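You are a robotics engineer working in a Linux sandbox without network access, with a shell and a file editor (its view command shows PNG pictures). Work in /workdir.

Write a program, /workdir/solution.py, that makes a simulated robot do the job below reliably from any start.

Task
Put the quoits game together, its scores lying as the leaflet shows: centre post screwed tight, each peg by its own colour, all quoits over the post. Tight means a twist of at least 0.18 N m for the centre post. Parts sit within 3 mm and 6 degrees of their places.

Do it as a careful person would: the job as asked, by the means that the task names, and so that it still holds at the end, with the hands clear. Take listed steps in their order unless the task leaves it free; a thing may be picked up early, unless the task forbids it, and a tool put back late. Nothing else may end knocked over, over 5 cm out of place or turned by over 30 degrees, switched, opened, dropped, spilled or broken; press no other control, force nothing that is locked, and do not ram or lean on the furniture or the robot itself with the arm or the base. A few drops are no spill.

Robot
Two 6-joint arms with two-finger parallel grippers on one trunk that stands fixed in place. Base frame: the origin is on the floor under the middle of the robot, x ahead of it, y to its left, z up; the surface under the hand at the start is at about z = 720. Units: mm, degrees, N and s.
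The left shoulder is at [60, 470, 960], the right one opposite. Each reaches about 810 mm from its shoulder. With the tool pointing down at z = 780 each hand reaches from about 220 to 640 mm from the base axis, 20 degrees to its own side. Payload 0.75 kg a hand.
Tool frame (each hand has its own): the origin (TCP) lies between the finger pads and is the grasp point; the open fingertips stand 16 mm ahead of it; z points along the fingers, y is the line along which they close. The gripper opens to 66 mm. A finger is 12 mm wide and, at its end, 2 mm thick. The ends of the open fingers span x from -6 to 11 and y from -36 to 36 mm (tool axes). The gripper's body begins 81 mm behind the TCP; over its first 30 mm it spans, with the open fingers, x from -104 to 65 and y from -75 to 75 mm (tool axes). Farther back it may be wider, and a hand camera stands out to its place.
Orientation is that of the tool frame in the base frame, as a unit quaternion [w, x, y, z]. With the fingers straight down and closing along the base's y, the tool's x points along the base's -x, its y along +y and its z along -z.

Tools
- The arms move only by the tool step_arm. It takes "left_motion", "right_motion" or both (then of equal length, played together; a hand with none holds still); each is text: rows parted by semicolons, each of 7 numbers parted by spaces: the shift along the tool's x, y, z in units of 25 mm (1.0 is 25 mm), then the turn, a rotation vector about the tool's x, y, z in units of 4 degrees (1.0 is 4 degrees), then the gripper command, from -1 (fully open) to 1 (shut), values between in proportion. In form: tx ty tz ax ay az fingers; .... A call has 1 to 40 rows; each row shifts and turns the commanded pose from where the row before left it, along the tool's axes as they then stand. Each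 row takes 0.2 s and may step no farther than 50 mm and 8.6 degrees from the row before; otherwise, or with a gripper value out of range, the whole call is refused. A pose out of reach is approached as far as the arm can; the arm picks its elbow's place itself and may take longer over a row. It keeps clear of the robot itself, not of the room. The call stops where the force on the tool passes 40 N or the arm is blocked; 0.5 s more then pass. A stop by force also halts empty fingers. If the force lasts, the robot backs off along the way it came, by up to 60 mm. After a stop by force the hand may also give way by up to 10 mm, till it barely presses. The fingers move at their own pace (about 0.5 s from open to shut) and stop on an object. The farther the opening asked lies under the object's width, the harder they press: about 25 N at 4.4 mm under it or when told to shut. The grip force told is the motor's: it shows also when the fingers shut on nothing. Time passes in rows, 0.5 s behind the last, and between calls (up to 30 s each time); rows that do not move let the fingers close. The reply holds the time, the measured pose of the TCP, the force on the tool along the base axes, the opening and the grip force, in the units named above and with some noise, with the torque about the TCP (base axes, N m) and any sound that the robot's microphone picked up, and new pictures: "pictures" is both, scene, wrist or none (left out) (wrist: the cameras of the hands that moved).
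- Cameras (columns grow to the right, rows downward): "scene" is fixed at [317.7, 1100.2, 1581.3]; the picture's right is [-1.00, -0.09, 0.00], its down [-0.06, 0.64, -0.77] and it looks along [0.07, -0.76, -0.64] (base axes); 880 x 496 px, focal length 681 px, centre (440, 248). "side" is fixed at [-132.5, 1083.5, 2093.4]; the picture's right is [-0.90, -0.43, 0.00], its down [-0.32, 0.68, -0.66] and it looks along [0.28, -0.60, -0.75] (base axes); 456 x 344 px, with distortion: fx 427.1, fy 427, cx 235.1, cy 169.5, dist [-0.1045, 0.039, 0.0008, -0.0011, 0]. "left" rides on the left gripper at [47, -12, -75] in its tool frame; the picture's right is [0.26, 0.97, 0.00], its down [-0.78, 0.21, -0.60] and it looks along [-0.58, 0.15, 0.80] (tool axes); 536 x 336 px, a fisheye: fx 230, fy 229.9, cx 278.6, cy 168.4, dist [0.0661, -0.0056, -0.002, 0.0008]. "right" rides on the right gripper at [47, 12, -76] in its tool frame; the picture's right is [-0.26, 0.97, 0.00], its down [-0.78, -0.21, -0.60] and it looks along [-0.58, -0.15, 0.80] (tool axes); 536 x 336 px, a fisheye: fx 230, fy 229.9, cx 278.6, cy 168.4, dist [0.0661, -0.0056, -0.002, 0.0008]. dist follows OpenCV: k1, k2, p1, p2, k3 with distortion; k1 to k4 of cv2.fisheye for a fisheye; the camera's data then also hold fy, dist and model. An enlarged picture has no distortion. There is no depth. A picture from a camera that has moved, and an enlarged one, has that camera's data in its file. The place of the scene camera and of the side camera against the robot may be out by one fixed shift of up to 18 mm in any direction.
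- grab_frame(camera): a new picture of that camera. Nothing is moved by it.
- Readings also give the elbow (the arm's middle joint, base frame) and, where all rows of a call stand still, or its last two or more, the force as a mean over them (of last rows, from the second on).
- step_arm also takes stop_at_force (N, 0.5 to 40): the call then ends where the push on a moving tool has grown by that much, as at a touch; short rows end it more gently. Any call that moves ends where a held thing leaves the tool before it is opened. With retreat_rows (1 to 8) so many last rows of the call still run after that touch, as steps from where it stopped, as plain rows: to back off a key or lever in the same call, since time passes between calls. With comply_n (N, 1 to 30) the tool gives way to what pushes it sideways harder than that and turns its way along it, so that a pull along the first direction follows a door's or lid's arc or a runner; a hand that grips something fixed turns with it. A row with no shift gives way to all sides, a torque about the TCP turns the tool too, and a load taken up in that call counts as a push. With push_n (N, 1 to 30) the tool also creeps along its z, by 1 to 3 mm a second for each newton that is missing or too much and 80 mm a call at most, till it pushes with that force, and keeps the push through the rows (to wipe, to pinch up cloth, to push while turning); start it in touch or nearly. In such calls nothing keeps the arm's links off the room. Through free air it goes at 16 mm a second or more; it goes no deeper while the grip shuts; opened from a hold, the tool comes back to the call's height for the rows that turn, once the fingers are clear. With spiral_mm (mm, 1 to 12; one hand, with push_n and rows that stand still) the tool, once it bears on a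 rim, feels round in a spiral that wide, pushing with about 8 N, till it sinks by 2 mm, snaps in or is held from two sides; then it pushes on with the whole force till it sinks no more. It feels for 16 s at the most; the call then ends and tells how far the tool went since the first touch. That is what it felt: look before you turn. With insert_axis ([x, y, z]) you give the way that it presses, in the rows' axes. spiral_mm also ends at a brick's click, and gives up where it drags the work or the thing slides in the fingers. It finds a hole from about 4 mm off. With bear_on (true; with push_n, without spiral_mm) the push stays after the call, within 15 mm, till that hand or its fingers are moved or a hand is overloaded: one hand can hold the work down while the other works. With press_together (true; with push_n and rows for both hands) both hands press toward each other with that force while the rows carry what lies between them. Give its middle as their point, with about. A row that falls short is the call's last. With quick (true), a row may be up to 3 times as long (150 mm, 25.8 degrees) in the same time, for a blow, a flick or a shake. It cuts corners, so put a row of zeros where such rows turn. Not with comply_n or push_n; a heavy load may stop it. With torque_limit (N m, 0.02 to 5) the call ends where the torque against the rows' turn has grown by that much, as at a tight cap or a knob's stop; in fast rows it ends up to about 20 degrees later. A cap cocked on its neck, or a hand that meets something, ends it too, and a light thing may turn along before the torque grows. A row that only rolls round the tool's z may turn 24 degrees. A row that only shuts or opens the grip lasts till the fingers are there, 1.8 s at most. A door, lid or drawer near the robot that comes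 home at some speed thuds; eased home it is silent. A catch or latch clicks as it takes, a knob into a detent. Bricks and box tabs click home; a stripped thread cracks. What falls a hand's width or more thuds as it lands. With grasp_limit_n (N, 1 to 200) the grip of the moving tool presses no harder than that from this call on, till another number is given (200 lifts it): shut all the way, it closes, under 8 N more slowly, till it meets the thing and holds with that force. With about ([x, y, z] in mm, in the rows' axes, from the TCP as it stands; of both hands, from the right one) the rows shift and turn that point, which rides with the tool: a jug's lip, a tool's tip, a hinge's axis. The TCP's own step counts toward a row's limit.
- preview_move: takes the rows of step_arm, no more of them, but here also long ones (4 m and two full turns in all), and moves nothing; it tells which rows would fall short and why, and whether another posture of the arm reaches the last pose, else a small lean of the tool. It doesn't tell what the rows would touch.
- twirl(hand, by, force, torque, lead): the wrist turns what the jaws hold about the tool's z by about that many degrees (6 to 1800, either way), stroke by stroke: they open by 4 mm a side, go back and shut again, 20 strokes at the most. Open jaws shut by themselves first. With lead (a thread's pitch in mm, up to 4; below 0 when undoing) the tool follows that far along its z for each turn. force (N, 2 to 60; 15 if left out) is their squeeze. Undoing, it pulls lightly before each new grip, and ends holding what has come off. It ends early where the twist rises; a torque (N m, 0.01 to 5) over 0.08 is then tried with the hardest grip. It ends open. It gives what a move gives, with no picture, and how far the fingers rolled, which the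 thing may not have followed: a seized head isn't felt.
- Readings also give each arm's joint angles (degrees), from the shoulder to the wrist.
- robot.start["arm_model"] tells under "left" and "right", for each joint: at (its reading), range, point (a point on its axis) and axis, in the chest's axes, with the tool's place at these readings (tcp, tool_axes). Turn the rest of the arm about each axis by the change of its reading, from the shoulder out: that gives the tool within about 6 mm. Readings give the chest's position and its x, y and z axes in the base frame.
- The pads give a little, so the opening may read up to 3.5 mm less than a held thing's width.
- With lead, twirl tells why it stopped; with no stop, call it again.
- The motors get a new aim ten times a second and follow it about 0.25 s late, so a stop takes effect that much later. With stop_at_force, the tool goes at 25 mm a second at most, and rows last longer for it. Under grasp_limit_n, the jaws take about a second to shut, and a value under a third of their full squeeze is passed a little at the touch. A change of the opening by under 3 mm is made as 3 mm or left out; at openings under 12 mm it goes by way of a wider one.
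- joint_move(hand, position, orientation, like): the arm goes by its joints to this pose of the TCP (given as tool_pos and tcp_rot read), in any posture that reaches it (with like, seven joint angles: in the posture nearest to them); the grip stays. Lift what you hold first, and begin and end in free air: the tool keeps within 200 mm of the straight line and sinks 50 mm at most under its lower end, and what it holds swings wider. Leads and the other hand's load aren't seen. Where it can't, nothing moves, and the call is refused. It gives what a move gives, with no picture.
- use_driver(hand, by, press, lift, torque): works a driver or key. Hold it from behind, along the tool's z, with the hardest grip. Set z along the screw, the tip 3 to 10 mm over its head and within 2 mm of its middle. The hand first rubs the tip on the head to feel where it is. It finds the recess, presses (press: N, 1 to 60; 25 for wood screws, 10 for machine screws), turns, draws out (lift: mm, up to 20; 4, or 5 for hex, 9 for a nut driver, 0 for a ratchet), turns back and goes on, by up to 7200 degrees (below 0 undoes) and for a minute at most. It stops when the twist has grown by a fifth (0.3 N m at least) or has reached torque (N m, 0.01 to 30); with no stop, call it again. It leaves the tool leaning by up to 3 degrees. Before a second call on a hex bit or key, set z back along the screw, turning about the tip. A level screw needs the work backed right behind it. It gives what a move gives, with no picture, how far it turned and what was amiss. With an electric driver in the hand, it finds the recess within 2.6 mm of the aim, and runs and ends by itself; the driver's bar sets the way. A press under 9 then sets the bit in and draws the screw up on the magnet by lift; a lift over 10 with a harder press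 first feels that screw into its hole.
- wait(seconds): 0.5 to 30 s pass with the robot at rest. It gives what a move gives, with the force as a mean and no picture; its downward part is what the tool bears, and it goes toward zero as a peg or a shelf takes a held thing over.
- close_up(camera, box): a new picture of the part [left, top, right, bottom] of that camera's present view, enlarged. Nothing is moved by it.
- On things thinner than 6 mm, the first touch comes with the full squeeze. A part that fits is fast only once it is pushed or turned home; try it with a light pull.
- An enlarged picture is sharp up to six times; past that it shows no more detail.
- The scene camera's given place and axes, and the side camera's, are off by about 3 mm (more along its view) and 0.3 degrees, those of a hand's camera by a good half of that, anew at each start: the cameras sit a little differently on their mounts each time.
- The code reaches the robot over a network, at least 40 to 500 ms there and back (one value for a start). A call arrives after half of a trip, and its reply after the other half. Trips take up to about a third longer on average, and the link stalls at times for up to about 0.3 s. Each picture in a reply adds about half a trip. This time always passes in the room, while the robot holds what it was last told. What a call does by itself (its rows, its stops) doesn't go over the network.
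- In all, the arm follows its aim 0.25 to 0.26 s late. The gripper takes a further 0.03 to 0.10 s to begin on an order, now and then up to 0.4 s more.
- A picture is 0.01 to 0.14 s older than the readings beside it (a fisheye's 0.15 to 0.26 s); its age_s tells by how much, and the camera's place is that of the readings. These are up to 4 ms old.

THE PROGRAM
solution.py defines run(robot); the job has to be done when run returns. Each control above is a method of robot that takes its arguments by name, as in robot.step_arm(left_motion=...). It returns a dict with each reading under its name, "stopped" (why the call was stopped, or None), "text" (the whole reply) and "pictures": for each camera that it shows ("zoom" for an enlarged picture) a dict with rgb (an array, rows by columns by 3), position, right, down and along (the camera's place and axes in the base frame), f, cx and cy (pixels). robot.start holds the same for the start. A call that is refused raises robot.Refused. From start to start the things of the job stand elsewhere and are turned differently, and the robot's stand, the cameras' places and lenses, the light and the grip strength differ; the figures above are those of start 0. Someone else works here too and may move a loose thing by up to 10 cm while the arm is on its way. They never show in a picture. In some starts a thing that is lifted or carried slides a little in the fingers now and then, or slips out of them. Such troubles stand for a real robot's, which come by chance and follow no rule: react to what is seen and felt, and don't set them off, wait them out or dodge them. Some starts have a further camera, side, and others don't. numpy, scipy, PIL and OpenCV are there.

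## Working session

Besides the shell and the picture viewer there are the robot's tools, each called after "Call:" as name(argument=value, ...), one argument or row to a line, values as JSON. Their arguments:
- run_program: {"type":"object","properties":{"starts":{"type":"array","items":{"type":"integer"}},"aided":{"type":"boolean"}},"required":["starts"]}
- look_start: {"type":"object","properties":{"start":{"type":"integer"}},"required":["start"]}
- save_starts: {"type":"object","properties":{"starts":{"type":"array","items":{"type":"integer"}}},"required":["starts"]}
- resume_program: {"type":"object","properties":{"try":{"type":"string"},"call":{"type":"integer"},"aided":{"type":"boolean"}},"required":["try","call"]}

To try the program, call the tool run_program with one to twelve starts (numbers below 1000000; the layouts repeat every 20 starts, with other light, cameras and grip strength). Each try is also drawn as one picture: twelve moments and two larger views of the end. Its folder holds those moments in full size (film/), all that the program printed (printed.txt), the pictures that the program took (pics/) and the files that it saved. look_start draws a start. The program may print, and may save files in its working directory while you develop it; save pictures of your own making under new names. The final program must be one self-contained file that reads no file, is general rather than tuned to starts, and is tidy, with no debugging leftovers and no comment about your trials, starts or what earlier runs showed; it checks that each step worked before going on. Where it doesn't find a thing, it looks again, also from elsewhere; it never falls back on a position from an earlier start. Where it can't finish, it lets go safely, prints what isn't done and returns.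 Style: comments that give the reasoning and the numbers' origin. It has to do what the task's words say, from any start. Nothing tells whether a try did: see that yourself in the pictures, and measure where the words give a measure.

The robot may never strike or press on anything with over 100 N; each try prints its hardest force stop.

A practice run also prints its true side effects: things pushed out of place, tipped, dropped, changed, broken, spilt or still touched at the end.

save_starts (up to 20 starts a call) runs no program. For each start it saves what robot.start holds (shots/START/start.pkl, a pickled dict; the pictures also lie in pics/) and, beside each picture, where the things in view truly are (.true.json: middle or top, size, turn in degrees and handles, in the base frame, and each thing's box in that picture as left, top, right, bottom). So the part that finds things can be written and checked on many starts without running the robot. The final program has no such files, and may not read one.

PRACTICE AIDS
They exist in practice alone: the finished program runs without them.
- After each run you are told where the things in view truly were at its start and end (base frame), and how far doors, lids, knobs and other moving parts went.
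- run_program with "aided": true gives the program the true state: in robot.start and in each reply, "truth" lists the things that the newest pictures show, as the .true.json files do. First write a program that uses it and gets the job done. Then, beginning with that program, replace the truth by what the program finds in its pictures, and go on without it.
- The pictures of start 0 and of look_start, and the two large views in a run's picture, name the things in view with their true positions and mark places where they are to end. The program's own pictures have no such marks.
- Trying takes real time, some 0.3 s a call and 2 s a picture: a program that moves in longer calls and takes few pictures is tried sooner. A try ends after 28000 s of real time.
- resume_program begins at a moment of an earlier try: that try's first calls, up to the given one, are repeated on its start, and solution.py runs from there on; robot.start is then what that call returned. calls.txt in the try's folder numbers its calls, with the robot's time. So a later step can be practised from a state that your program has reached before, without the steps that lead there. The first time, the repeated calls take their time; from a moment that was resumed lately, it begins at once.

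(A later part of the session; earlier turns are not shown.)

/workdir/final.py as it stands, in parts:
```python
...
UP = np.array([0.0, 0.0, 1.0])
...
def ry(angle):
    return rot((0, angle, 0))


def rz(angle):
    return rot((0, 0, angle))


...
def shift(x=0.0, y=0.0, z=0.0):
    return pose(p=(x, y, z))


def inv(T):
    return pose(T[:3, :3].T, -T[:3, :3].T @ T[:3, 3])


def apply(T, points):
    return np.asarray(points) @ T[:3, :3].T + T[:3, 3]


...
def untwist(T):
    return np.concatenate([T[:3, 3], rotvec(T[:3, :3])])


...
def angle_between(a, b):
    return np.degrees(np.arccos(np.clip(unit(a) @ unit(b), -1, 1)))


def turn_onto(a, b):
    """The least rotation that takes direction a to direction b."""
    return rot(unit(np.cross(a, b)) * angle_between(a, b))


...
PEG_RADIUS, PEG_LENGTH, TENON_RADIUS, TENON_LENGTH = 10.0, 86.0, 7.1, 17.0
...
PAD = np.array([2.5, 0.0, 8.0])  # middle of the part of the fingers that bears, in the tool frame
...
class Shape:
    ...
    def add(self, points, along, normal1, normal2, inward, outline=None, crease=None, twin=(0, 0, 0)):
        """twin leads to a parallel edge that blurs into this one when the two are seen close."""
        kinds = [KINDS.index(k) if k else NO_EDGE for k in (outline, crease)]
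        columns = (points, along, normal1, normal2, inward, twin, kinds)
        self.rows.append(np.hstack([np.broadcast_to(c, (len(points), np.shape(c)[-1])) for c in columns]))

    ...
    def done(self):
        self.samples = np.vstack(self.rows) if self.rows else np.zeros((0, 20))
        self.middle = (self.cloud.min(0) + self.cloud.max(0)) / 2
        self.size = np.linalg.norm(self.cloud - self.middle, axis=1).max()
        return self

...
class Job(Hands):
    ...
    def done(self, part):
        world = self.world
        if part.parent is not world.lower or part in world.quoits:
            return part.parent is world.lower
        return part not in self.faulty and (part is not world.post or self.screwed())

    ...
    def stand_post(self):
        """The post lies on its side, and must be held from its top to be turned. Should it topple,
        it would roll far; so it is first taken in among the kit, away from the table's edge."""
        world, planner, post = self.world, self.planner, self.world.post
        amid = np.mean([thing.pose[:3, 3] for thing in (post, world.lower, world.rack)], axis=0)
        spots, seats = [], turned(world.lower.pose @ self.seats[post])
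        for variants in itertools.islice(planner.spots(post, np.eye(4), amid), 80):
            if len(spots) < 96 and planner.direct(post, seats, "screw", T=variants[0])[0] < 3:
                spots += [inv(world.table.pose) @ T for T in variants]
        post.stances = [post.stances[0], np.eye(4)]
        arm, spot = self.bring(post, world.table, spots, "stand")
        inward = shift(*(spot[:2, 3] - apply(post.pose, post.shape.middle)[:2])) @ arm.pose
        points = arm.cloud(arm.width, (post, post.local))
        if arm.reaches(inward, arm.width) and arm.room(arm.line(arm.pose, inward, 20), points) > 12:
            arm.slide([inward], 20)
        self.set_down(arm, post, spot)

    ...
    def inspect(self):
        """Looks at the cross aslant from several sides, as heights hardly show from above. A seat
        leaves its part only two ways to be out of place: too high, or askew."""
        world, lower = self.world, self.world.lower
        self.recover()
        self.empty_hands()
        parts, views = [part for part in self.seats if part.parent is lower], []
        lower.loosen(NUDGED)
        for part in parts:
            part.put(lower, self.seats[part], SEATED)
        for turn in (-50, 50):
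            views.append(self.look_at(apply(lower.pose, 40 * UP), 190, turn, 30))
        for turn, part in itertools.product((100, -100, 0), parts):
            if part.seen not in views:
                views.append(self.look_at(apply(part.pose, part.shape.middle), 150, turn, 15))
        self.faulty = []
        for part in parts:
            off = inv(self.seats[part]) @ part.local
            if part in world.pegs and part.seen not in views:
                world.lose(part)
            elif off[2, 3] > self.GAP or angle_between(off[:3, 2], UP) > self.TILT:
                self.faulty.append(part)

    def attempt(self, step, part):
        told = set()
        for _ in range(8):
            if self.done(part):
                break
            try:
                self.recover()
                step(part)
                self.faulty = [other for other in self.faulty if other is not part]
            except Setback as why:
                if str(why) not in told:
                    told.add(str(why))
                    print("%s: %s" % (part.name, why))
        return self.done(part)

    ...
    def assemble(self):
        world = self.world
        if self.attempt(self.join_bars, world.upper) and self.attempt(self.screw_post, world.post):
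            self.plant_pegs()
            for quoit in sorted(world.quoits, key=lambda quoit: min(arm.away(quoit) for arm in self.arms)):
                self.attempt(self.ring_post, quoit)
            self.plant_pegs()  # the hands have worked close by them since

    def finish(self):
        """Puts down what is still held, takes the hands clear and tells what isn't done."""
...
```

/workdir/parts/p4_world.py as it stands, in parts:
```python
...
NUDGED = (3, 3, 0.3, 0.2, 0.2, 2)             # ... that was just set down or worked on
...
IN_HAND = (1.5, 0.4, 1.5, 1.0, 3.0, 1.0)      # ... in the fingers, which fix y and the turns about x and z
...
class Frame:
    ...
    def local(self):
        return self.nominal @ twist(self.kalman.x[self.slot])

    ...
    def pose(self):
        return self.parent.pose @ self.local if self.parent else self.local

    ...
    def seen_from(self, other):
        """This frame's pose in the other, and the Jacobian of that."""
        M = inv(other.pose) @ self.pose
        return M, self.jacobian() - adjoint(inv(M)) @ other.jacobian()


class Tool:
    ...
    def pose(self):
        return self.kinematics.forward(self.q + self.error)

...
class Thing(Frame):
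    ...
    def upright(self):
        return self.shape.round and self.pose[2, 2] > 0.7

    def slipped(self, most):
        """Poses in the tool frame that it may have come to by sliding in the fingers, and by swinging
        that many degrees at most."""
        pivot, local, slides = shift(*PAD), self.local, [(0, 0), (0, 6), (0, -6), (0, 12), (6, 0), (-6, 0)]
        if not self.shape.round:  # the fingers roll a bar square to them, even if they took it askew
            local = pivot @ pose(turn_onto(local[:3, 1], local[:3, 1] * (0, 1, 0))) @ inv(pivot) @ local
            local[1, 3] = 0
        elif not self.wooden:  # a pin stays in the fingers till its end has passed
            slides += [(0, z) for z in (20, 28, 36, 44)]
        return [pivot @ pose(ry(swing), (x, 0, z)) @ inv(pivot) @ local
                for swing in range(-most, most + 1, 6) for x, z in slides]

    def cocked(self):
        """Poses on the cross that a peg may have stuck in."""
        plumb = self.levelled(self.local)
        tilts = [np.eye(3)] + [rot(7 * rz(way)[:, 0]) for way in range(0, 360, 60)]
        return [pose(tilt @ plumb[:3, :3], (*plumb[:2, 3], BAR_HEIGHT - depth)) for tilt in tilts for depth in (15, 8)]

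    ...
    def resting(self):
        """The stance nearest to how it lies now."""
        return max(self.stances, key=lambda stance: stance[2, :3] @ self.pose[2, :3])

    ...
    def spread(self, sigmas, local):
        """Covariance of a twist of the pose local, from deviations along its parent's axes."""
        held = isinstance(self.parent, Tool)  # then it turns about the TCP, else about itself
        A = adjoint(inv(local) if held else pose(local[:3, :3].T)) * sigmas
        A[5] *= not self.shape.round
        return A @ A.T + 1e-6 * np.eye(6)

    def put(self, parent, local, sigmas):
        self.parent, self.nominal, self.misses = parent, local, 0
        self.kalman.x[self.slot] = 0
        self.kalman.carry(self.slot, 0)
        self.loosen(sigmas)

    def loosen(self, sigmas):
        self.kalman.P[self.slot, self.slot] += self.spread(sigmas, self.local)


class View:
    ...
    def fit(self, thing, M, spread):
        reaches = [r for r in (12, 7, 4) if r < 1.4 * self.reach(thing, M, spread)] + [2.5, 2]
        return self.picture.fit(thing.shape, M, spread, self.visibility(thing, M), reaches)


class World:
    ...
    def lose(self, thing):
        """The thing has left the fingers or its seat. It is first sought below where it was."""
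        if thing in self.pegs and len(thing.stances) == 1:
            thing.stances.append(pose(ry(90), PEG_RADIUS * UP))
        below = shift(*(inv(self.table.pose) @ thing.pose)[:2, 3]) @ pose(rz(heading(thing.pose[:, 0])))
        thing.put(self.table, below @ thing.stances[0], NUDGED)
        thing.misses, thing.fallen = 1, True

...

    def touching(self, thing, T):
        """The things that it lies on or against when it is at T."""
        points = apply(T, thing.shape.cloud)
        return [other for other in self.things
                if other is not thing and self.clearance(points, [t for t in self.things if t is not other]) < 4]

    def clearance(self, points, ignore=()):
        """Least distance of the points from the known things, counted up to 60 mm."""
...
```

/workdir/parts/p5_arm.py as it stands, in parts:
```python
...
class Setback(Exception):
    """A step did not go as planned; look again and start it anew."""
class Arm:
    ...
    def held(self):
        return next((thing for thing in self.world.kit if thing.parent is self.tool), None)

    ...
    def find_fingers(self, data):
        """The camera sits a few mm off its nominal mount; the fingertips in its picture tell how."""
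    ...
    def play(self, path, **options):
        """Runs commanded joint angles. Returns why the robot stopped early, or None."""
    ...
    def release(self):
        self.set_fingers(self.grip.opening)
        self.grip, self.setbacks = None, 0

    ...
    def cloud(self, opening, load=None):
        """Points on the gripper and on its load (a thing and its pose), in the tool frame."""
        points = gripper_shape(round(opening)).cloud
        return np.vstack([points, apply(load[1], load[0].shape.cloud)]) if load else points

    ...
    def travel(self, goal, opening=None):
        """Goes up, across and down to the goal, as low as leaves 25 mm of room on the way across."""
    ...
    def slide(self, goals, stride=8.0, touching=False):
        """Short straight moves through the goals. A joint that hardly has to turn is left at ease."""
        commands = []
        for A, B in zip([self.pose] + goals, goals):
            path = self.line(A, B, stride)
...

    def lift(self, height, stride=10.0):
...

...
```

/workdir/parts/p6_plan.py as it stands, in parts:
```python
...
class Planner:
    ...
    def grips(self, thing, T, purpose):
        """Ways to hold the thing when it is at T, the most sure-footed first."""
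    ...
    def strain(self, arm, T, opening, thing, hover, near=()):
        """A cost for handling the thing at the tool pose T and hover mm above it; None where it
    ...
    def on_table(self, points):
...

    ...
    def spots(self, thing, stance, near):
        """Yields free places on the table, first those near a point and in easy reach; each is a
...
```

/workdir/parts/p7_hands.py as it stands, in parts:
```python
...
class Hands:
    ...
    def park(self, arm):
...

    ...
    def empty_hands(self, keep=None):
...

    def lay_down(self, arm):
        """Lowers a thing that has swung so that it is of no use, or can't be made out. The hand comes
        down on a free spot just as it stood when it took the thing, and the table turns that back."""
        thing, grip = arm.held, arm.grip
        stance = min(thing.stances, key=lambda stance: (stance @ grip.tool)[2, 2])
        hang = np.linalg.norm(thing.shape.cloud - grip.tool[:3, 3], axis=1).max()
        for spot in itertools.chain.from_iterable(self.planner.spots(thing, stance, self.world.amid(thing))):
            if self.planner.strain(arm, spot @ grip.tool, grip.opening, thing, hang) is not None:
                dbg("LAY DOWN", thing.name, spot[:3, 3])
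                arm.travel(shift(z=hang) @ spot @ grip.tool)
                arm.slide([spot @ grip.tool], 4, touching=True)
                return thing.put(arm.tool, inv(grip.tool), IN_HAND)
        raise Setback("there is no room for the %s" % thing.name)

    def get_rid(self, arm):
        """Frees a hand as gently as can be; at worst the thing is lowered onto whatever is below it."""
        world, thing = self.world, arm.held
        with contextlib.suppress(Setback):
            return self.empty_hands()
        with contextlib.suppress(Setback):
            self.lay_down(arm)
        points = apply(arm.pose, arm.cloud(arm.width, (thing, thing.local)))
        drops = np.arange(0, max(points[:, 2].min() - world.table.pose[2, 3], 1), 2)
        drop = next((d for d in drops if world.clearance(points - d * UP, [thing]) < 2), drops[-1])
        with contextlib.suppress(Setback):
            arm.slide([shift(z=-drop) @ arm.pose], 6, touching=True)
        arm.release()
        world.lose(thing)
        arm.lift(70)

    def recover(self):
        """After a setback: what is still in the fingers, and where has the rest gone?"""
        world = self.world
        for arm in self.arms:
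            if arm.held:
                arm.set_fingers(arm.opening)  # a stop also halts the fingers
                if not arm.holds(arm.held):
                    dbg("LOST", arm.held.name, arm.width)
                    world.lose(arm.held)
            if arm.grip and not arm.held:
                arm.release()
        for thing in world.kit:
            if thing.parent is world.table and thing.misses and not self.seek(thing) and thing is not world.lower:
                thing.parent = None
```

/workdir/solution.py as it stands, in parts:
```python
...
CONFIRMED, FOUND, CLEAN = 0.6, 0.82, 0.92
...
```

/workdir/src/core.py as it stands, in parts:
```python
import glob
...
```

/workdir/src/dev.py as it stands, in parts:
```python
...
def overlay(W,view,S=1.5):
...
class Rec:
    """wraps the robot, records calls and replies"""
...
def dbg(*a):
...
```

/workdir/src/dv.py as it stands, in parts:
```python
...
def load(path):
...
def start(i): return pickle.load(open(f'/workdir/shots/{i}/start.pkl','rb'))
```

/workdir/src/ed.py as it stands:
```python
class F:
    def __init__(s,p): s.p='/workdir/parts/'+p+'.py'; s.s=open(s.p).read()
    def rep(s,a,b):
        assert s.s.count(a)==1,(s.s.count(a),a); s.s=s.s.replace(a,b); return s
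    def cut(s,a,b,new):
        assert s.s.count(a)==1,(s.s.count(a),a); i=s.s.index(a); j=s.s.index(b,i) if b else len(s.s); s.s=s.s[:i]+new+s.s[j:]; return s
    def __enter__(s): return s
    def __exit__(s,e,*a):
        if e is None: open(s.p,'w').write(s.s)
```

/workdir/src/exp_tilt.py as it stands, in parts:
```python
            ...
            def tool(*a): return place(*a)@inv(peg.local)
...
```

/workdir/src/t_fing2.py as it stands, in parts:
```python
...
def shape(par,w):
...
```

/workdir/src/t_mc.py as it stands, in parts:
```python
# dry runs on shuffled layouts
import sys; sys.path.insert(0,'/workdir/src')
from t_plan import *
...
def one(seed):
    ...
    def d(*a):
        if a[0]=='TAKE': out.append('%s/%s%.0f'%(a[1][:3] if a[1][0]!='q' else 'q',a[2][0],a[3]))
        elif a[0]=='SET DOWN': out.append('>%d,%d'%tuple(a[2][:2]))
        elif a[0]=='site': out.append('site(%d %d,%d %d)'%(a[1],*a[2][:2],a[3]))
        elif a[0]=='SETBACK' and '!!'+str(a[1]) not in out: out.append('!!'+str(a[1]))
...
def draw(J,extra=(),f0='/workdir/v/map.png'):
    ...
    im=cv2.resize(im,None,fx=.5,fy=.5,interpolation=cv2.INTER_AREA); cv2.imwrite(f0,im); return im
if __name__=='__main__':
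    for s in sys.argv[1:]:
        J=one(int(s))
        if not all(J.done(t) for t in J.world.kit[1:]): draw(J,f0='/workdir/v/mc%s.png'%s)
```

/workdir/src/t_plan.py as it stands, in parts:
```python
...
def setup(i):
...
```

```bash
cd /workdir; python3 - <<'E'
import sys; sys.path.insert(0,'src')
from ed import F
with F('p7_hands') as f:
    f.cut('''    def lay_down(self, arm):''','''    def recover(self):''','''    def lay_down(self, arm):
        """Lowers a thing that has swung so far that it is of no use, or can't be made out. The hand
        comes down on a free spot just as it stood when it took the thing, so the table turns that back."""
        thing, grip = arm.held, arm.grip
        stance = min(thing.stances, key=lambda stance: (stance @ grip.tool)[2, 2])
        hang = np.linalg.norm(thing.shape.cloud - grip.tool[:3, 3], axis=1).max()
        for spot in itertools.chain.from_iterable(self.planner.spots(thing, stance, self.world.amid(thing))):
            if self.planner.strain(arm, spot @ grip.tool, grip.opening, thing, hang) is not None:
                dbg("LAY DOWN", thing.name, spot[:3, 3])
                arm.travel(shift(z=hang) @ spot @ grip.tool)
                thing.put(arm.tool, inv(grip.tool), IN_HAND)
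                return arm.slide([spot @ grip.tool], 4, touching=True)
        raise Setback("there is no room for the %s" % thing.name)

    def drop_gently(self, arm):
        """The last resort: lowers what is held onto whatever is below it, and lets go there."""
        world, thing = self.world, arm.held
        points = apply(arm.pose, arm.cloud(arm.width, (thing, thing.local)))
        drops = np.arange(0, max(points[:, 2].min() - world.table.pose[2, 3], 1), 2)
        drop = next((d for d in drops if world.clearance(points - d * UP, [thing]) < 2), drops[-1])
        with contextlib.suppress(Setback):
            arm.slide([shift(z=-drop) @ arm.pose], 6, touching=True)
        arm.release()
        world.lose(thing)
        arm.lift(70)

    def get_rid(self, arm):
        """Frees a hand in the gentlest way that works."""
        with contextlib.suppress(Setback):
            if arm.held and not arm.held.misses:
                self.empty_hands()
        for way in (self.lay_down, self.drop_gently):
            with contextlib.suppress(Setback):
                if arm.held:
                    way(arm)

''')
    f.rep("""                    world.lose(arm.held)
            if arm.grip""","""                    world.lose(arm.held)
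                arm.setbacks += 1
                if arm.setbacks > 2:  # it will take a fresh hold
                    self.get_rid(arm)
            if arm.grip""")
    f.s=f.s.replace("drop_gently","leave_below")
with F('p8_job') as f:
    f.rep("""            self.recover()
            self.empty_hands()
        for arm in self.arms:
            with contextlib.suppress(Setback):
                if arm.held:
                    self.lay_down(arm)
                self.park(arm)
""","""            self.recover()
        for arm in self.arms:
            self.get_rid(arm)
            with contextlib.suppress(Setback):
                self.park(arm)
""")
    f.rep("""        amid = np.mean([thing.pose[:3, 3] for thing in (post, world.lower, world.rack)], axis=0)
""","")
    f.rep("planner.spots(post, np.eye(4), amid)","planner.spots(post, np.eye(4), world.amid(post))")
    f.rep("""        for _ in range(8):
            if self.done(part):""","""        for _ in range(10):
            if self.done(part):""")
with F('p4_world') as f:
    f.rep('''    def touching(self, thing, T):''','''    def amid(self, thing):
        """A point near the thing but in among the kit, where it can't roll far."""
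        return np.mean([other.pose[:3, 3] for other in (thing, self.lower, self.rack)], axis=0)

    def touching(self, thing, T):''')
E
cat > src/t_fault.py <<'E'
# dry runs with injected faults (perfect sight)
import sys; sys.path.insert(0,'/workdir/src')
from t_mc import *
RUN=Arm.run
def go(seed,verbose=False):
    J,rob=setup(str(seed%20)); W,P=J.world,J.planner; rng=np.random.default_rng(seed); out=[]
    hidden={}; empty=set(); blind=set(); budget=[4]
    def land(t,stance,around,spread):
        for k in range(400):
            d=rz(rng.uniform(0,360))[:,0]*rng.uniform(0,spread+k/2); c=around*(1,1,0)+d
            L=pose(rz(rng.uniform(0,360)))@stance; L=shift(*(c-apply(L,t.shape.middle)*(1,1,0)))@L; pts=apply(W.table.pose@L,t.shape.cloud)
            if W.clearance(pts,[t])>8 and P.on_table(pts+0.3*(c-pts)) and c[0]>215 and pts[:,0].min()>180 and min(np.linalg.norm((c-a.kinematics.shoulder)[:2]) for a in J.arms)<(690 if t in W.quoits else 660): return L
        return t.local
    def weight(t): return 1 if t in (W.lower,W.upper,W.post) else .35
    def look(s,d=None):
        rob.n+=1
        for t in W.kit:
            if t.parent is W.table and t.misses:
                t.put(W.table,hidden.pop(t) if t in hidden else land(t,t.stances[-1] if t in W.pegs else t.stances[0],t.pose[:3,3],10),NUDGED); empty.discard(t); blind.discard(t)
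        t=s.held
        if t in blind: t.misses+=1
        elif t and t not in empty and budget[0] and rng.random()<.07*weight(t):
            budget[0]-=1; u=rng.random()
            if u<.2: blind.add(t); t.misses+=1; out.append('<BLIND>')
            elif t not in W.quoits and not (t.upright() and u>.6):
                a=rng.uniform(8,24) if u<.6 else rng.uniform(30,85); pv=shift(*PAD)
                L=min((pv@pose(ry(b))@inv(pv)@t.local for b in (a,-a)),key=lambda L:apply(s.pose@L,t.shape.middle)[2])
                if apply(s.pose@L,t.shape.cloud)[:,2].min()>720: t.put(s.tool,L,IN_HAND); out.append('<SWING%d>'%a)
    Arm.look=look; Arm.holds=lambda s,t:t not in empty
    def run(s,path,touching=False):
        t=s.held
        if t and t not in empty and len(path)>8 and not touching and budget[0] and rng.random()<.05*weight(t):
            budget[0]-=1; s.play(path[:rng.integers(1,len(path))]); empty.add(t); out.append('<SLIP>')
            hidden[t]=land(t,pose(ry(90),PEG_RADIUS*UP) if t in W.pegs else t.stances[0],apply(t.pose,t.shape.middle),80 if t.shape.round else 20)
            raise Setback('slipped')
        return RUN(s,path,touching)
    Arm.run=run
    lu=J.line_up; cur=[None]
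    def line_up(arm,goal,*a):
        t=cur[0]
        if t is not None and t.parent is W.table and t not in W.pegs and not (t is W.post and t.upright()) and budget[0] and rng.random()<.12*weight(t):
            budget[0]-=1; t.put(W.table,land(t,t.resting(),apply(t.pose,t.shape.middle),100),NUDGED); out.append('<MOVED>')
        cur[0]=None; return lu(arm,goal,*a)
    J.line_up=line_up
    def d(*a):
        if verbose: print(*a)
        if a[0]=='TAKE': cur[0]=next(t for t in W.kit if t.name==a[1]); out.append('%s/%s%.0f'%(a[1][:3] if a[1][0]!='q' else 'q',a[2][0],a[3]))
        elif a[0]=='SET DOWN': out.append('>%d,%d'%tuple(a[2][:2]))
        elif a[0]=='LAY DOWN': out.append('LAY%d,%d'%tuple(a[2][:2]))
        elif a[0]=='JOIN' and budget[0] and rng.random()<.15:
            budget[0]-=1; W.lower.put(W.table,land(W.lower,np.eye(4),W.lower.pose[:3,3],100),NUDGED); out.append('<BASE>')
        elif a[0]=='site': out.append('site(%d %d,%d %d)'%(a[1],*a[2][:2],a[3]))
        elif a[0]=='SETBACK' and out[-1:]!=['!!'+str(a[1])]: out.append('!!'+str(a[1]))
    core.dbg=d; core.print=lambda *a:0; t0=time.time()
    try: J.assemble(); J.finish()
    except Exception: traceback.print_exc(file=sys.stdout)
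    ok=all(J.done(t) for t in W.kit[1:])
    print(seed,'ok' if ok else 'UNDONE','%.0fs'%(time.time()-t0),' '.join(out),flush=True)
    if not ok: draw(J,f0='/workdir/v/mc%s.png'%seed)
    return J
if __name__=='__main__':
    for s in sys.argv[1:]: go(int(s))
E
export OMP_NUM_THREADS=1 OPENBLAS_NUM_THREADS=1; (nohup python3 src/t_fault.py $(seq 2000 2059) > /tmp/mc/f1 2>&1 &); sleep 240; cut -c1-600 /tmp/mc/f1
```

```text
2000 ok 22s site(1 409,200 -179) low/l1 >410,200 <SLIP> !!slipped site(0 374,224 -13) upp/l7 <BASE> !!the lower bar is not where it was site(1 349,80 -45) >419,-120 <SWING13> !!the upper bar has shifted in the fingers site(1 349,80 134) >419,-120 <BLIND> !!the upper bar has shifted in the fingers LAY509,60 site(1 349,120 134) low/l1 >349,120 site(0 349,120 134) upp/l3 cen/l1 >419,300 cen/l0 red/l0 blu/l0 gre/l0 yel/l0 q/r2 q/r2 q/r2
2001 ok 69s site(1 409,160 -75) low/l2 >410,160 site(0 409,160 -75) upp/l7 cen/l1 >330,210 cen/l0 <SWING10> red/l0 blu/l0 gre/l0 yel/l0 q/r1 >329,-90 <SLIP> !!slipped q/r0 >390,-60 q/l2 q/r0 >359,-30 q/l1 q/r2 >359,-30 q/l1
2002 ok 23s site(1 349,80 -44) low/l1 >350,80 site(0 349,80 -44) upp/l5 <SLIP> !!slipped site(0 349,80 -44) upp/l2 <SWING17> !!the upper bar has shifted in the fingers site(0 349,80 -44) cen/l1 >390,210 cen/l0 red/l0 blu/l0 gre/l0 yel/l0 q/r2 q/r2 q/r2
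2003 ok 20s site(1 349,79 -44) cen/l0 >375,295 low/l5 >350,79 <SLIP> !!slipped site(1 349,79 -44) low/l1 >350,79 site(0 349,79 -44) upp/r3 <MOVED> !!the upper bar is not where it was site(0 349,79 -44) upp/r3 cen/l0 <SWING17> >390,218 cen/l0 >360,239 cen/l0 red/l0 blu/l0 gre/l0 yel/l0 q/r2 q/r2 q/r2
2004 ok 18s site(1 349,120 135) low/l1 >350,120 site(0 349,120 135) upp/r3 cen/l3 >255,325 cen/l1 >359,270 cen/l0 <SWING22> red/l0 blu/l0 gre/l0 yel/l0 q/r2 <MOVED> !!the quoit 2 is not where it was q/r2 q/r2 <MOVED> !!the quoit 1 is not where it was q/r2 q/r2
2005 ok 57s site(1 409,159 0) q/r0 >360,-60 <SLIP> !!slipped site(1 409,159 0) low/l1 >410,160 site(0 409,159 0) upp/r9 >360,-239 upp/r22 cen/l1 <MOVED> !!the centre post is not where it was cen/l0 >390,338 cen/l0 <MOVED> !!the centre post is not where it was cen/l0 >415,345 cen/l0 >420,420 cen/l0 red/l0 blu/l0 gre/l0 yel/l0 <SLIP> !!slipped yel/l8 >570,256 yel/l0 q/r0 >300,-120 q/l2 q/l0 q/r0 >360,-60 q/l1
```

Call:
save_starts(
  starts=[136],
)

```text
shots/136: start.pkl, pics/000_scene.true.json, pics/000_right.true.json, pics/000_left.true.json, pics/000_side.true.json
```

```bash
cd /workdir; cat > src/t_swing.py <<'E'
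import sys; sys.path.insert(0,'/workdir/src')
import dev; from dev import *
import json
core.dbg=dev.dbg=print; dev.SHOTS=False
class R: start=pickle.load(open('/workdir/shots/136/start.pkl','rb')); n=0
def pic(n):
    f='/workdir/runs/054_start136/pics/%03d_left'%n; d=json.load(open(f+'.json')); d['rgb']=cv2.imread(f+'.png')[...,::-1].copy(); return d
J=Job(R); a=J.arms[0]; W=J.world; print(a.find_fingers(pic(0))); a.look(pic(0)); a.look(pic(14)); a.look(pic(179))
p=W.post; g=J.planner.grips(p,p.pose,'stand')[0]; a.width=24; p.put(a.tool,inv(g.tool),IN_HAND); ims=[]
for n in (194,198,200,210):
    p.loosen(IN_HAND); t0=time.time(); v=a.look(pic(n)); print(n,untwist(p.local@g.tool),p.misses,'tilt',angle_between(p.pose[:3,2],UP),time.time()-t0); ims.append(overlay(W,v,1.2))
cv2.imwrite('/workdir/v/m1.png',np.vstack([np.hstack(ims[:2]),np.hstack(ims[2:])]))
E
python3 src/t_swing.py
```

```text
True
  look 000l FOUND-upp[502. 151. 732.] FOUND-red[499. 360. 772.] FOUND-blu[490. 465. 772.] FOUND-gre[506. 309. 772.] FOUND-yel[495. 414. 772.] FOUND-cen[409. 305. 733.]
  look 000l FOUND-low[303.  93. 739.] upp:140/0.94 FOUND-q1[ 319. -130.  727.]
  look 000l low:128/0.28! FOUND-low[356.  85. 739.] upp:83/0.18! red:33/1.00 gre:67/0.91 cen:105/0.14! FOUND-cen[361. 278. 733.]
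  look 000l cen:59/0.97
194 [ 0.86  0.03 -1.03  0.24  0.59  0.28] 0 tilt 89.72500764608982 0.1455826759338379
  look 000l low:65/0.95 cen:98/0.44!
198 [ 0.86  0.03 -1.03  0.24  0.57  0.28] 1 tilt 3.3748571926443534 3.3300628662109375
  look 000l low:70/0.91 cen:96/0.51!
200 [ 0.86  0.03 -1.01  0.24  0.57  0.29] 2 tilt 0.2871689178235635 3.455759048461914
  look 000l low:53/0.94 cen:75/0.51!
210 [ 0.86  0.03 -1.    0.24  0.57  0.29] 3 tilt 0.10141270690154339 3.428380012512207
```

View /workdir/v/m1.png

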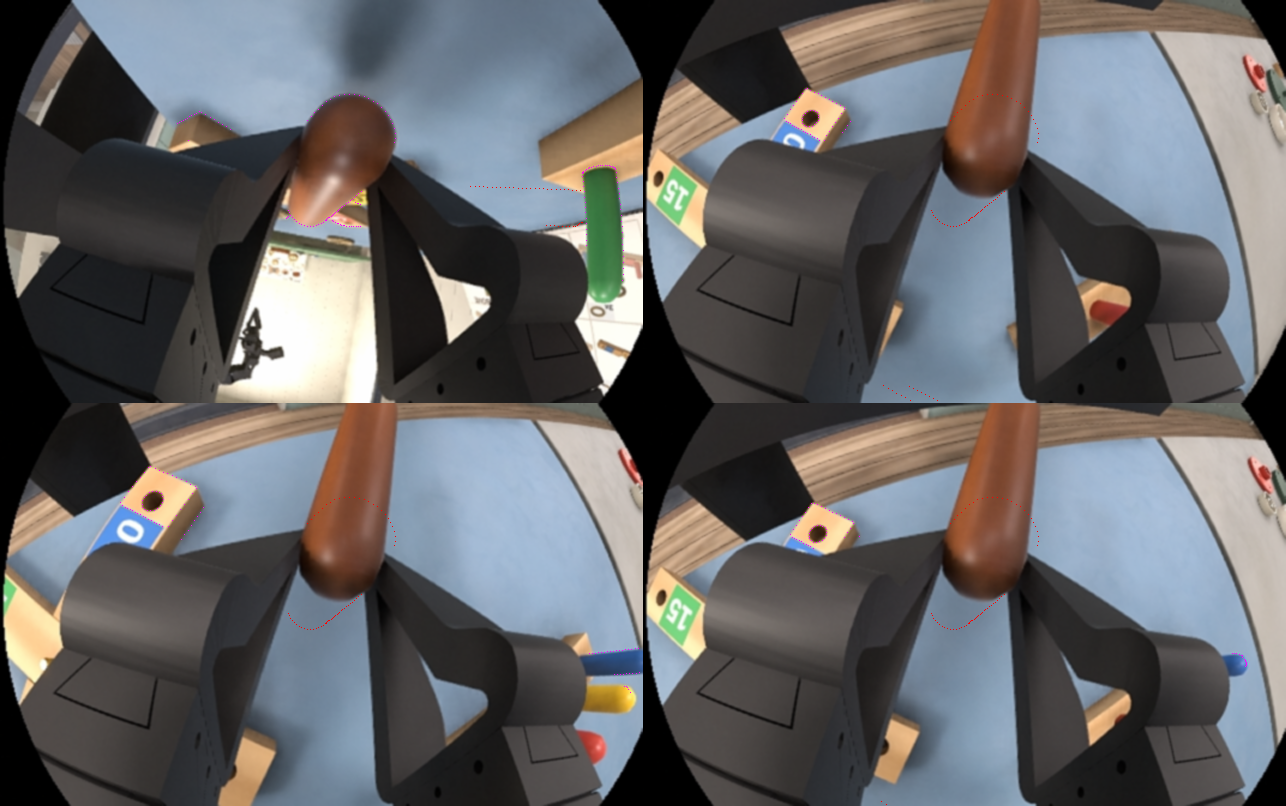

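```bash
cd /workdir; cat >> src/t_swing.py <<'E'
M,Jc=p.seen_from(v.camera); spread=Jc@W.kalman.P@Jc.T+np.diag(np.square(NUDGED))/25; res=[]
for r in p.slipped(162):
    f=v.fit(p,M@inv(p.local)@r,spread+p.spread(IN_HAND,r)); res.append((f.quality,f.in_view,untwist(inv(shift(*PAD))@r@g.tool@shift(*PAD)),untwist(inv(shift(*PAD))@a.camera.local@f.pose@g.tool@shift(*PAD))))
for r in sorted(res,key=lambda r:-r[0])[:12]: print(*r)
E
python3 src/t_swing.py | tail -12; cut -c1-500 /tmp/mc/f1 | tail -n +7
```

```text
1.0 79 [ -1.36   0.01  11.7    0.44 120.57  -0.08] [14.93  0.82  7.63 -3.28 82.39  0.45]
1.0 78 [  4.64   0.01  -0.3    0.44 120.57  -0.08] [15.45  0.68  6.69 -3.28 82.24  0.45]
1.0 80 [ -1.39   0.01   5.84   0.45 126.57  -0.1 ] [15.06  0.8   7.41 -3.27 82.33  0.6 ]
1.0 80 [ -1.39   0.01  11.84   0.45 126.57  -0.1 ] [14.74  0.88  8.02 -3.28 82.47  0.61]
0.7671232876712328 73 [ -1.2    0.01  27.29   0.43 102.57  -0.01] [ 5.77  0.47 22.68 -3.83 94.    0.07]
0.7534246575342466 73 [ -1.39   0.01   5.99   0.45 132.57  -0.13] [12.13  0.84 13.47 -3.16 94.1   0.69]
0.7435897435897436 78 [ -1.2    0.01  11.29   0.43 102.57  -0.01] [13.87  0.65  5.35 -3.15 82.7   0.  ]
0.7402597402597403 77 [-1.03  0.01  5.06  0.41 90.57  0.04] [11.54  0.36  1.   -3.05 82.88 -0.28]
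0.7375000000000002 80 [ -1.36   0.01  -0.3    0.44 120.57  -0.08] [14.94  0.64  5.9  -3.25 82.29  0.45]
0.7341772151898734 79 [-1.12  0.01 11.17  0.42 96.57  0.01] [13.68  0.61  4.93 -3.13 82.71 -0.14]
0.7307692307692307 78 [ 4.97  0.01 -0.94  0.41 90.57  0.04] [11.57  0.18 -0.42 -3.15 82.5  -0.28]
0.725 80 [-1.03  0.01 11.06  0.41 90.57  0.04] [12.87  0.57  3.94 -3.11 82.55 -0.28]
2006 ok 21s site(1 369,80 -179) low/l1 >370,80 site(0 369,80 -179) upp/r3 <MOVED> !!the upper bar is not where it was site(0 369,80 -179) upp/r3 <SLIP> !!slipped site(0 369,80 -179) upp/l2 cen/l0 >390,329 cen/l0 red/l0 blu/l0 gre/l0 yel/l0 q/r2 q/r2 q/r4
2007 ok 44s site(1 349,79 -135) upp/r0 >389,-119 low/l1 >350,79 site(0 349,79 -135) upp/r5 >510,0 upp/l3 cen/l5 <MOVED> !!the centre post is not where it was cen/l1 >360,239 cen/l0 <SLIP> !!slipped cen/l1 <MOVED> !!the centre post is not where it was cen/l1 <SWING12> >330,188 cen/l0 >360,209 cen/l0 red/l0 blu/l0 gre/l0 yel/l0 q/r2 q/r2 q/r2
2008 ok 20s site(1 349,79 -45) upp/r2 >479,-330 <SWING20> !!the upper bar has shifted in the fingers site(1 349,79 -45) >449,-390 low/l1 >350,80 site(0 349,79 -45) upp/r3 <MOVED> !!the upper bar is not where it was site(0 349,79 -45) upp/r4 cen/l0 >360,240 cen/l0 red/l0 blu/l0 gre/l0 yel/l0 q/r2 q/r2 q/r2
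```

```bash
cd /workdir; python3 - <<'E'
import sys; sys.path.insert(0,'src')
from ed import F
with F('p4_world') as f:
    f.cut('''        pivot, local, slides = shift(*PAD)''','''    def cocked(self):''','''        pivot, local = shift(*PAD), self.local
        if not self.shape.round:  # the fingers roll a bar square to them, even if they took it askew
            local = pivot @ pose(turn_onto(local[:3, 1], local[:3, 1] * (0, 1, 0))) @ inv(pivot) @ local
            local[1, 3] = 0
        swung = [pivot @ pose(ry(swing)) @ inv(pivot) @ local for swing in range(-most, most + 1, 6)]
        poses = [shift(x, 0, z) @ T for T in swung for x, z in ((0, 0), (0, 6), (0, -6), (0, 12), (6, 0), (-6, 0))]
        if self.shape.round and not self.wooden:  # a pin slides along itself, and stays till its end has passed
            way = np.sign(self.shape.middle[2] - apply(inv(local), PAD)[2])
            poses += [T @ shift(z=way * slide) for T in swung for slide in range(6, 48, 6)]
        return poses

''')
E
python3 src/t_swing.py | tail -19
```

```text
194 [ 0.86  0.03 -1.03  0.24  0.59  0.28] 0 tilt 89.72500764608982 0.0932011604309082
  look 000l low:65/0.95 cen:81/0.64
198 [ 9.32  0.65 16.63 -3.22 82.18 -0.44] 0 tilt 79.29632623961257 3.762275218963623
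  look 000l low:70/0.91 cen:79/1.00
200 [ 9.67  0.52 15.92 -3.28 81.7  -0.45] 0 tilt 81.25496829644752 0.10883831977844238
  look 000l low:53/0.94 cen:79/1.00
210 [ 9.95  0.43 15.64 -3.22 81.7  -0.44] 0 tilt 81.2482155851171 0.10213088989257812
1.0 79 [14.07  0.61  9.44 -3.08 69.71 -0.76] [15.87  0.53  6.05 -3.19 81.14 -1.12]
1.0 76 [14.07  0.61  3.44 -3.08 69.71 -0.76] [16.28  0.41  5.19 -3.22 80.94 -1.11]
1.0 81 [ 8.07  0.61  9.44 -3.08 69.71 -0.76] [15.38  0.66  6.93 -3.16 81.49 -1.12]
1.0 80 [14.98  0.61  7.92 -3.15 75.7  -0.6 ] [15.88  0.54  6.06 -3.18 81.6  -0.78]
1.0 80 [14.98  0.61 13.92 -3.15 75.7  -0.6 ] [15.33  0.69  7.14 -3.21 81.6  -0.79]
1.0 78 [14.98  0.61  1.92 -3.15 75.7  -0.6 ] [16.29  0.42  5.1  -3.24 81.16 -0.77]
1.0 79 [ 8.98  0.61  7.92 -3.15 75.7  -0.6 ] [15.39  0.67  6.84 -3.18 81.64 -0.78]
1.0 79 [15.72  0.61  6.31 -3.22 81.7  -0.44] [15.78  0.57  6.21 -3.24 81.65 -0.45]
1.0 80 [15.72  0.61 12.31 -3.22 81.7  -0.44] [15.18  0.74  7.38 -3.22 81.87 -0.45]
1.0 77 [15.72  0.61  0.31 -3.22 81.7  -0.44] [16.31  0.42  5.07 -3.25 81.42 -0.44]
1.0 78 [ 9.72  0.61  6.31 -3.22 81.7  -0.44] [15.47  0.65  6.68 -3.2  81.91 -0.45]
1.0 79 [16.29  0.61  4.63 -3.28 87.7  -0.28] [15.68  0.62  6.4  -3.22 81.95 -0.11]
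```

```bash
cd /workdir; python3 - <<'E'
import sys; sys.path.insert(0,'src')
from ed import F
with F('p4_world') as f:
    f.rep("swing = 24 if fit.quality > CONFIRMED else 102","swing = 24 if fit.quality > FOUND else 102")
E
cat > src/sol_fault.py <<'E'
import os; os.environ["OMP_NUM_THREADS"]=os.environ["OPENBLAS_NUM_THREADS"]="1"
import sys; sys.path.insert(0,"/workdir/src")
from dev import *
cv2.setNumThreads(1)
# practice only: slackens the grip now and then, to exercise the recovery
def run(robot):
    rob=Rec(robot); rng=np.random.default_rng(int(abs(sum(robot.start['left_contact_force'])*1e3+sum(robot.start['left_tool_pos'])*10))); RUN=Arm.run; done=collections.Counter()
    def frun(s,path,touching=False):
        t=s.held
        if t and not touching and sys._getframe(1).f_code.co_name=='travel' and len(path)>6 and not done[t.name] and 'quoit' not in t.name and rng.random()<(.12 if 'peg' in t.name else .5):
            done[t.name]+=1; k=rng.integers(2,len(path)-1); s.play(path[:k]); n=float(rng.choice([1,1,2,3] if 'bar' in t.name else [1]))
            a=s.play([s.aim]*2,grasp_limit_n=n); b=s.play([s.aim]*2,grasp_limit_n=200); dbg('FAULT',t.name,n,s.pose[:3,3],a,b,s.width); print('fault',t.name,n,a,b); path=path[k:]
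        return RUN(s,path,touching)
    Arm.run=frun
    core.run(rob); dbg('END',rob.n,rob.clock)
E
cp src/sol_fault.py solution.py; cut -c1-700 /tmp/mc/f1 | tail -n +10
```

```text
(no output)
```

Call:
run_program(
  starts=[134,136,2,4,9,13],
  aided=true,
)

```text
start 134: the program ran to its end; ended at 1181 s after 656 calls; force stops 0; side effects: none; picture: runs/056_start134/film.png
truly, at the start (base frame, mm): lower cross bar middle [310.0, 72.0, 739.0], turned -132.0 degrees; upper cross bar middle [400.0, -109.0, 732.0], turned -177.0 degrees; red quoit peg middle [431.0, 327.0, 772.0], turned -90.0 degrees; blue quoit peg middle [432.0, 431.0, 772.0], turned -90.0 degrees; green quoit peg middle [431.0, 275.0, 772.0], turned -90.0 degrees; yellow quoit peg middle [431.0, 379.0, 772.0], turned -90.0 degrees; rope quoit middle [230.0, -339.0, 727.0], turned -148.0 degrees; rope quoit middle [360.0, -223.0, 727.0], turned 179.0 degrees; rope quoit middle [493.0, -222.0, 727.0], turned 160.0 degrees; centre post middle [273.0, 370.0, 733.0], turned 109.0 degrees; leaflet middle [597.0, 183.0, 853.0], turned -93.0 degrees
truly, at the end (base frame, mm): lower cross bar middle [326.0, 85.0, 739.0], turned -46.0 degrees; upper cross bar middle [326.0, 85.0, 732.0], turned 45.0 degrees; red quoit peg middle [244.0, 170.0, 770.0], turned 29.0 degrees; blue quoit peg middle [408.0, 0.0, 770.0], turned 30.0 degrees; green quoit peg middle [410.0, 168.0, 770.0], turned -16.0 degrees; yellow quoit peg middle [242.0, 2.0, 770.0], turned -61.0 degrees; rope quoit middle [326.0, 84.0, 751.0], turned 92.0 degrees; rope quoit middle [326.0, 87.0, 765.0], turned -143.0 degrees; rope quoit middle [324.0, 86.0, 779.0], turned -153.0 degrees; centre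 post middle [326.0, 85.0, 795.0], turned 60.0 degrees
fault lower bar 2.0 None None
upper bar: the upper bar is not where it was
upper bar: the upper bar has shifted in the fingers
fault upper bar 2.0 None None
upper bar: no arm can move the upper bar
fault centre post 1.0 None None
fault yellow peg 1.0 None None
The post took a twist of about 0.34 N m.
The game is put together.

start 136: the program ran to its end; ended at 1257 s after 630 calls; force stops 0; side effects: none; picture: runs/056_start136/film.png
truly, at the start (base frame, mm): lower cross bar middle [294.0, 91.0, 739.0], turned 102.0 degrees; upper cross bar middle [497.0, 147.0, 732.0], turned -142.0 degrees; red quoit peg middle [493.0, 359.0, 772.0], turned -84.0 degrees; blue quoit peg middle [482.0, 462.0, 772.0], turned -84.0 degrees; green quoit peg middle [499.0, 307.0, 772.0], turned -84.0 degrees; yellow quoit peg middle [488.0, 411.0, 772.0], turned -84.0 degrees; rope quoit middle [310.0, -131.0, 727.0], turned 8.0 degrees; rope quoit middle [509.0, -386.0, 727.0], turned 39.0 degrees; rope quoit middle [656.0, -199.0, 727.0], turned 93.0 degrees; centre post middle [403.0, 302.0, 733.0], turned 176.0 degrees
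truly, at the end (base frame, mm): lower cross bar middle [336.0, 135.0, 739.0], turned 131.0 degrees; upper cross bar middle [337.0, 135.0, 732.0], turned -138.0 degrees; red quoit peg middle [414.0, 46.0, 770.0], turned -149.0 degrees; blue quoit peg middle [259.0, 224.0, 770.0], turned -149.0 degrees; green quoit peg middle [248.0, 57.0, 770.0], turned 135.0 degrees; yellow quoit peg middle [425.0, 213.0, 770.0], turned 165.0 degrees; rope quoit middle [336.0, 136.0, 751.0], turned 93.0 degrees; rope quoit middle [336.0, 136.0, 765.0], turned 171.0 degrees; rope quoit middle [336.0, 135.0, 779.0], turned 118.0 degrees; centre post middle [336.0, 135.0, 795.0], turned 118.0 degrees
fault upper bar 2.0 None None
fault lower bar 1.0 None None
upper bar: the lower bar has shifted in the fingers
The post took a twist of about 0.33 N m.
The game is put together.

start 2: the program ran to its end; ended at 1274 s after 673 calls; force stops 0; side effects: none; picture: runs/056_start2/film.png
truly, at the start (base frame, mm): lower cross bar middle [362.0, 70.0, 739.0], turned -100.0 degrees; upper cross bar middle [583.0, 70.0, 732.0], turned -83.0 degrees; red quoit peg middle [539.0, 367.0, 772.0], turned -90.0 degrees; blue quoit peg middle [540.0, 471.0, 772.0], turned -90.0 degrees; green quoit peg middle [539.0, 315.0, 772.0], turned -90.0 degrees; yellow quoit peg middle [540.0, 419.0, 772.0], turned -90.0 degrees; rope quoit middle [319.0, -220.0, 727.0], turned 108.0 degrees; rope quoit middle [483.0, -191.0, 727.0], turned 55.0 degrees; rope quoit middle [636.0, -292.0, 727.0], turned 161.0 degrees; centre post middle [330.0, 311.0, 733.0], turned -77.0 degrees
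truly, at the end (base frame, mm): lower cross bar middle [353.0, 84.0, 739.0], turned -49.0 degrees; upper cross bar middle [353.0, 84.0, 732.0], turned 42.0 degrees; red quoit peg middle [276.0, 174.0, 770.0], turned -140.0 degrees; blue quoit peg middle [429.0, -6.0, 770.0], turned -126.0 degrees; green quoit peg middle [441.0, 162.0, 770.0], turned 160.0 degrees; yellow quoit peg middle [264.0, 6.0, 770.0], turned 39.0 degrees; rope quoit middle [354.0, 84.0, 751.0], turned -151.0 degrees; rope quoit middle [353.0, 83.0, 765.0], turned 21.0 degrees; rope quoit middle [352.0, 84.0, 779.0], turned 172.0 degrees; centre post middle [353.0, 84.0, 795.0], turned 87.0 degrees
fault upper bar 1.0 None None
upper bar: the upper bar has shifted in the fingers
fault centre post 1.0 None None
yellow peg: the lower bar is not where it was
fault yellow peg 1.0 None None
The post took a twist of about 0.32 N m.
The game is put together.

start 4: the program ran to its end; ended at 1424 s after 775 calls; force stops 0; side effects: none; picture: runs/056_start4/film.png
truly, at the start (base frame, mm): lower cross bar middle [347.0, 73.0, 739.0], turned -169.0 degrees; upper cross bar middle [354.0, -65.0, 732.0], turned 8.0 degrees; red quoit peg middle [350.0, 436.0, 772.0], turned -83.0 degrees; blue quoit peg middle [338.0, 539.0, 772.0], turned -83.0 degrees; green quoit peg middle [356.0, 384.0, 772.0], turned -83.0 degrees; yellow quoit peg middle [344.0, 487.0, 772.0], turned -83.0 degrees; rope quoit middle [225.0, -282.0, 727.0], turned -31.0 degrees; rope quoit middle [352.0, -216.0, 727.0], turned -42.0 degrees; rope quoit middle [651.0, -110.0, 727.0], turned -34.0 degrees; centre post middle [267.0, 270.0, 733.0], turned -44.0 degrees; leaflet middle [626.0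, 228.0, 853.0], turned -84.0 degrees
truly, at the end (base frame, mm): lower cross bar middle [344.0, 107.0, 739.0], turned -144.0 degrees; upper cross bar middle [344.0, 106.0, 732.0], turned -54.0 degrees; red quoit peg middle [439.0, 176.0, 770.0], turned 42.0 degrees; blue quoit peg middle [248.0, 39.0, 770.0], turned 59.0 degrees; green quoit peg middle [413.0, 11.0, 770.0], turned 147.0 degrees; yellow quoit peg middle [275.0, 202.0, 770.0], turned 151.0 degrees; rope quoit middle [343.0, 106.0, 751.0], turned -144.0 degrees; rope quoit middle [343.0, 106.0, 765.0], turned 70.0 degrees; rope quoit middle [343.0, 107.0, 779.0], turned 18.0 degrees; centre post middle [344.0, 107.0, 795.0], turned -94.0 degrees
fault lower bar 2.0 None None
upper bar: the lower bar has shifted in the fingers
fault upper bar 3.0 None None
upper bar: the upper bar has shifted in the fingers
fault centre post 1.0 None None
The post took a twist of about 0.32 N m.
The game is put together.

start 9: the program ran to its end; ended at 1756 s after 691 calls; force stops 0; side effects: none; picture: runs/056_start9/film.png
truly, at the start (base frame, mm): lower cross bar middle [426.0, -50.0, 739.0], turned -57.0 degrees; upper cross bar middle [602.0, -104.0, 732.0], turned -89.0 degrees; red quoit peg middle [587.0, 251.0, 772.0], turned -96.0 degrees; blue quoit peg middle [597.0, 354.0, 772.0], turned -96.0 degrees; green quoit peg middle [582.0, 199.0, 772.0], turned -96.0 degrees; yellow quoit peg middle [592.0, 302.0, 772.0], turned -96.0 degrees; rope quoit middle [360.0, -385.0, 727.0], turned 141.0 degrees; rope quoit middle [379.0, -243.0, 727.0], turned -81.0 degrees; rope quoit middle [570.0, -350.0, 727.0], turned 105.0 degrees; centre post middle [454.0, 154.0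, 733.0], turned -36.0 degrees; ant moat middle [551.0, 913.0, 731.0], turned -96.0 degrees
truly, at the end (base frame, mm): lower cross bar middle [404.0, 246.0, 739.0], turned 45.0 degrees; upper cross bar middle [404.0, 246.0, 732.0], turned 135.0 degrees; red quoit peg middle [320.0, 163.0, 770.0], turned -143.0 degrees; blue quoit peg middle [488.0, 329.0, 770.0], turned -113.0 degrees; green quoit peg middle [321.0, 330.0, 770.0], turned 175.0 degrees; yellow quoit peg middle [487.0, 162.0, 770.0], turned 159.0 degrees; rope quoit middle [406.0, 246.0, 751.0], turned -145.0 degrees; rope quoit middle [406.0, 250.0, 765.0], turned -36.0 degrees; rope quoit middle [405.0, 248.0, 779.0], turned 135.0 degrees; centre post middle [404.0, 246.0, 795.0], turned -168.0 degrees
fault centre post 1.0 None None
fault upper bar 1.0 None None
upper bar: the upper bar has shifted in the fingers
upper bar: no arm can move the upper bar
The post took a twist of about 0.31 N m.
The game is put together.

start 13: the program ran to its end; ended at 1257 s after 579 calls; force stops 0; side effects: none; picture: runs/056_start13/film.png
truly, at the start (base frame, mm): lower cross bar middle [352.0, 237.0, 739.0], turned -11.0 degrees; upper cross bar middle [358.0, -66.0, 732.0], turned 3.0 degrees; red quoit peg middle [491.0, 404.0, 772.0], turned -91.0 degrees; blue quoit peg middle [492.0, 508.0, 772.0], turned -91.0 degrees; green quoit peg middle [490.0, 352.0, 772.0], turned -91.0 degrees; yellow quoit peg middle [492.0, 456.0, 772.0], turned -91.0 degrees; rope quoit middle [295.0, -252.0, 727.0], turned 0.0 degrees; rope quoit middle [417.0, -264.0, 727.0], turned -22.0 degrees; rope quoit middle [561.0, -226.0, 727.0], turned -95.0 degrees; centre post middle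 [334.0, 429.0, 733.0], turned -96.0 degrees; leaflet middle [644.0, 111.0, 853.0], turned -99.0 degrees
truly, at the end (base frame, mm): lower cross bar middle [341.0, 110.0, 739.0], turned -45.0 degrees; upper cross bar middle [340.0, 110.0, 732.0], turned 45.0 degrees; red quoit peg middle [256.0, 193.0, 770.0], turned 29.0 degrees; blue quoit peg middle [424.0, 27.0, 770.0], turned -32.0 degrees; green quoit peg middle [423.0, 194.0, 770.0], turned -31.0 degrees; yellow quoit peg middle [257.0, 26.0, 770.0], turned -76.0 degrees; rope quoit middle [341.0, 110.0, 751.0], turned 120.0 degrees; rope quoit middle [338.0, 109.0, 765.0], turned -67.0 degrees; rope quoit middle [341.0, 110.0, 779.0], turned -110.0 degrees; centre post middle [341.0, 110.0, 795.0], turned -74.0 degrees
fault centre post 1.0 None None
The post took a twist of about 0.40 N m.
The game is put together.
```

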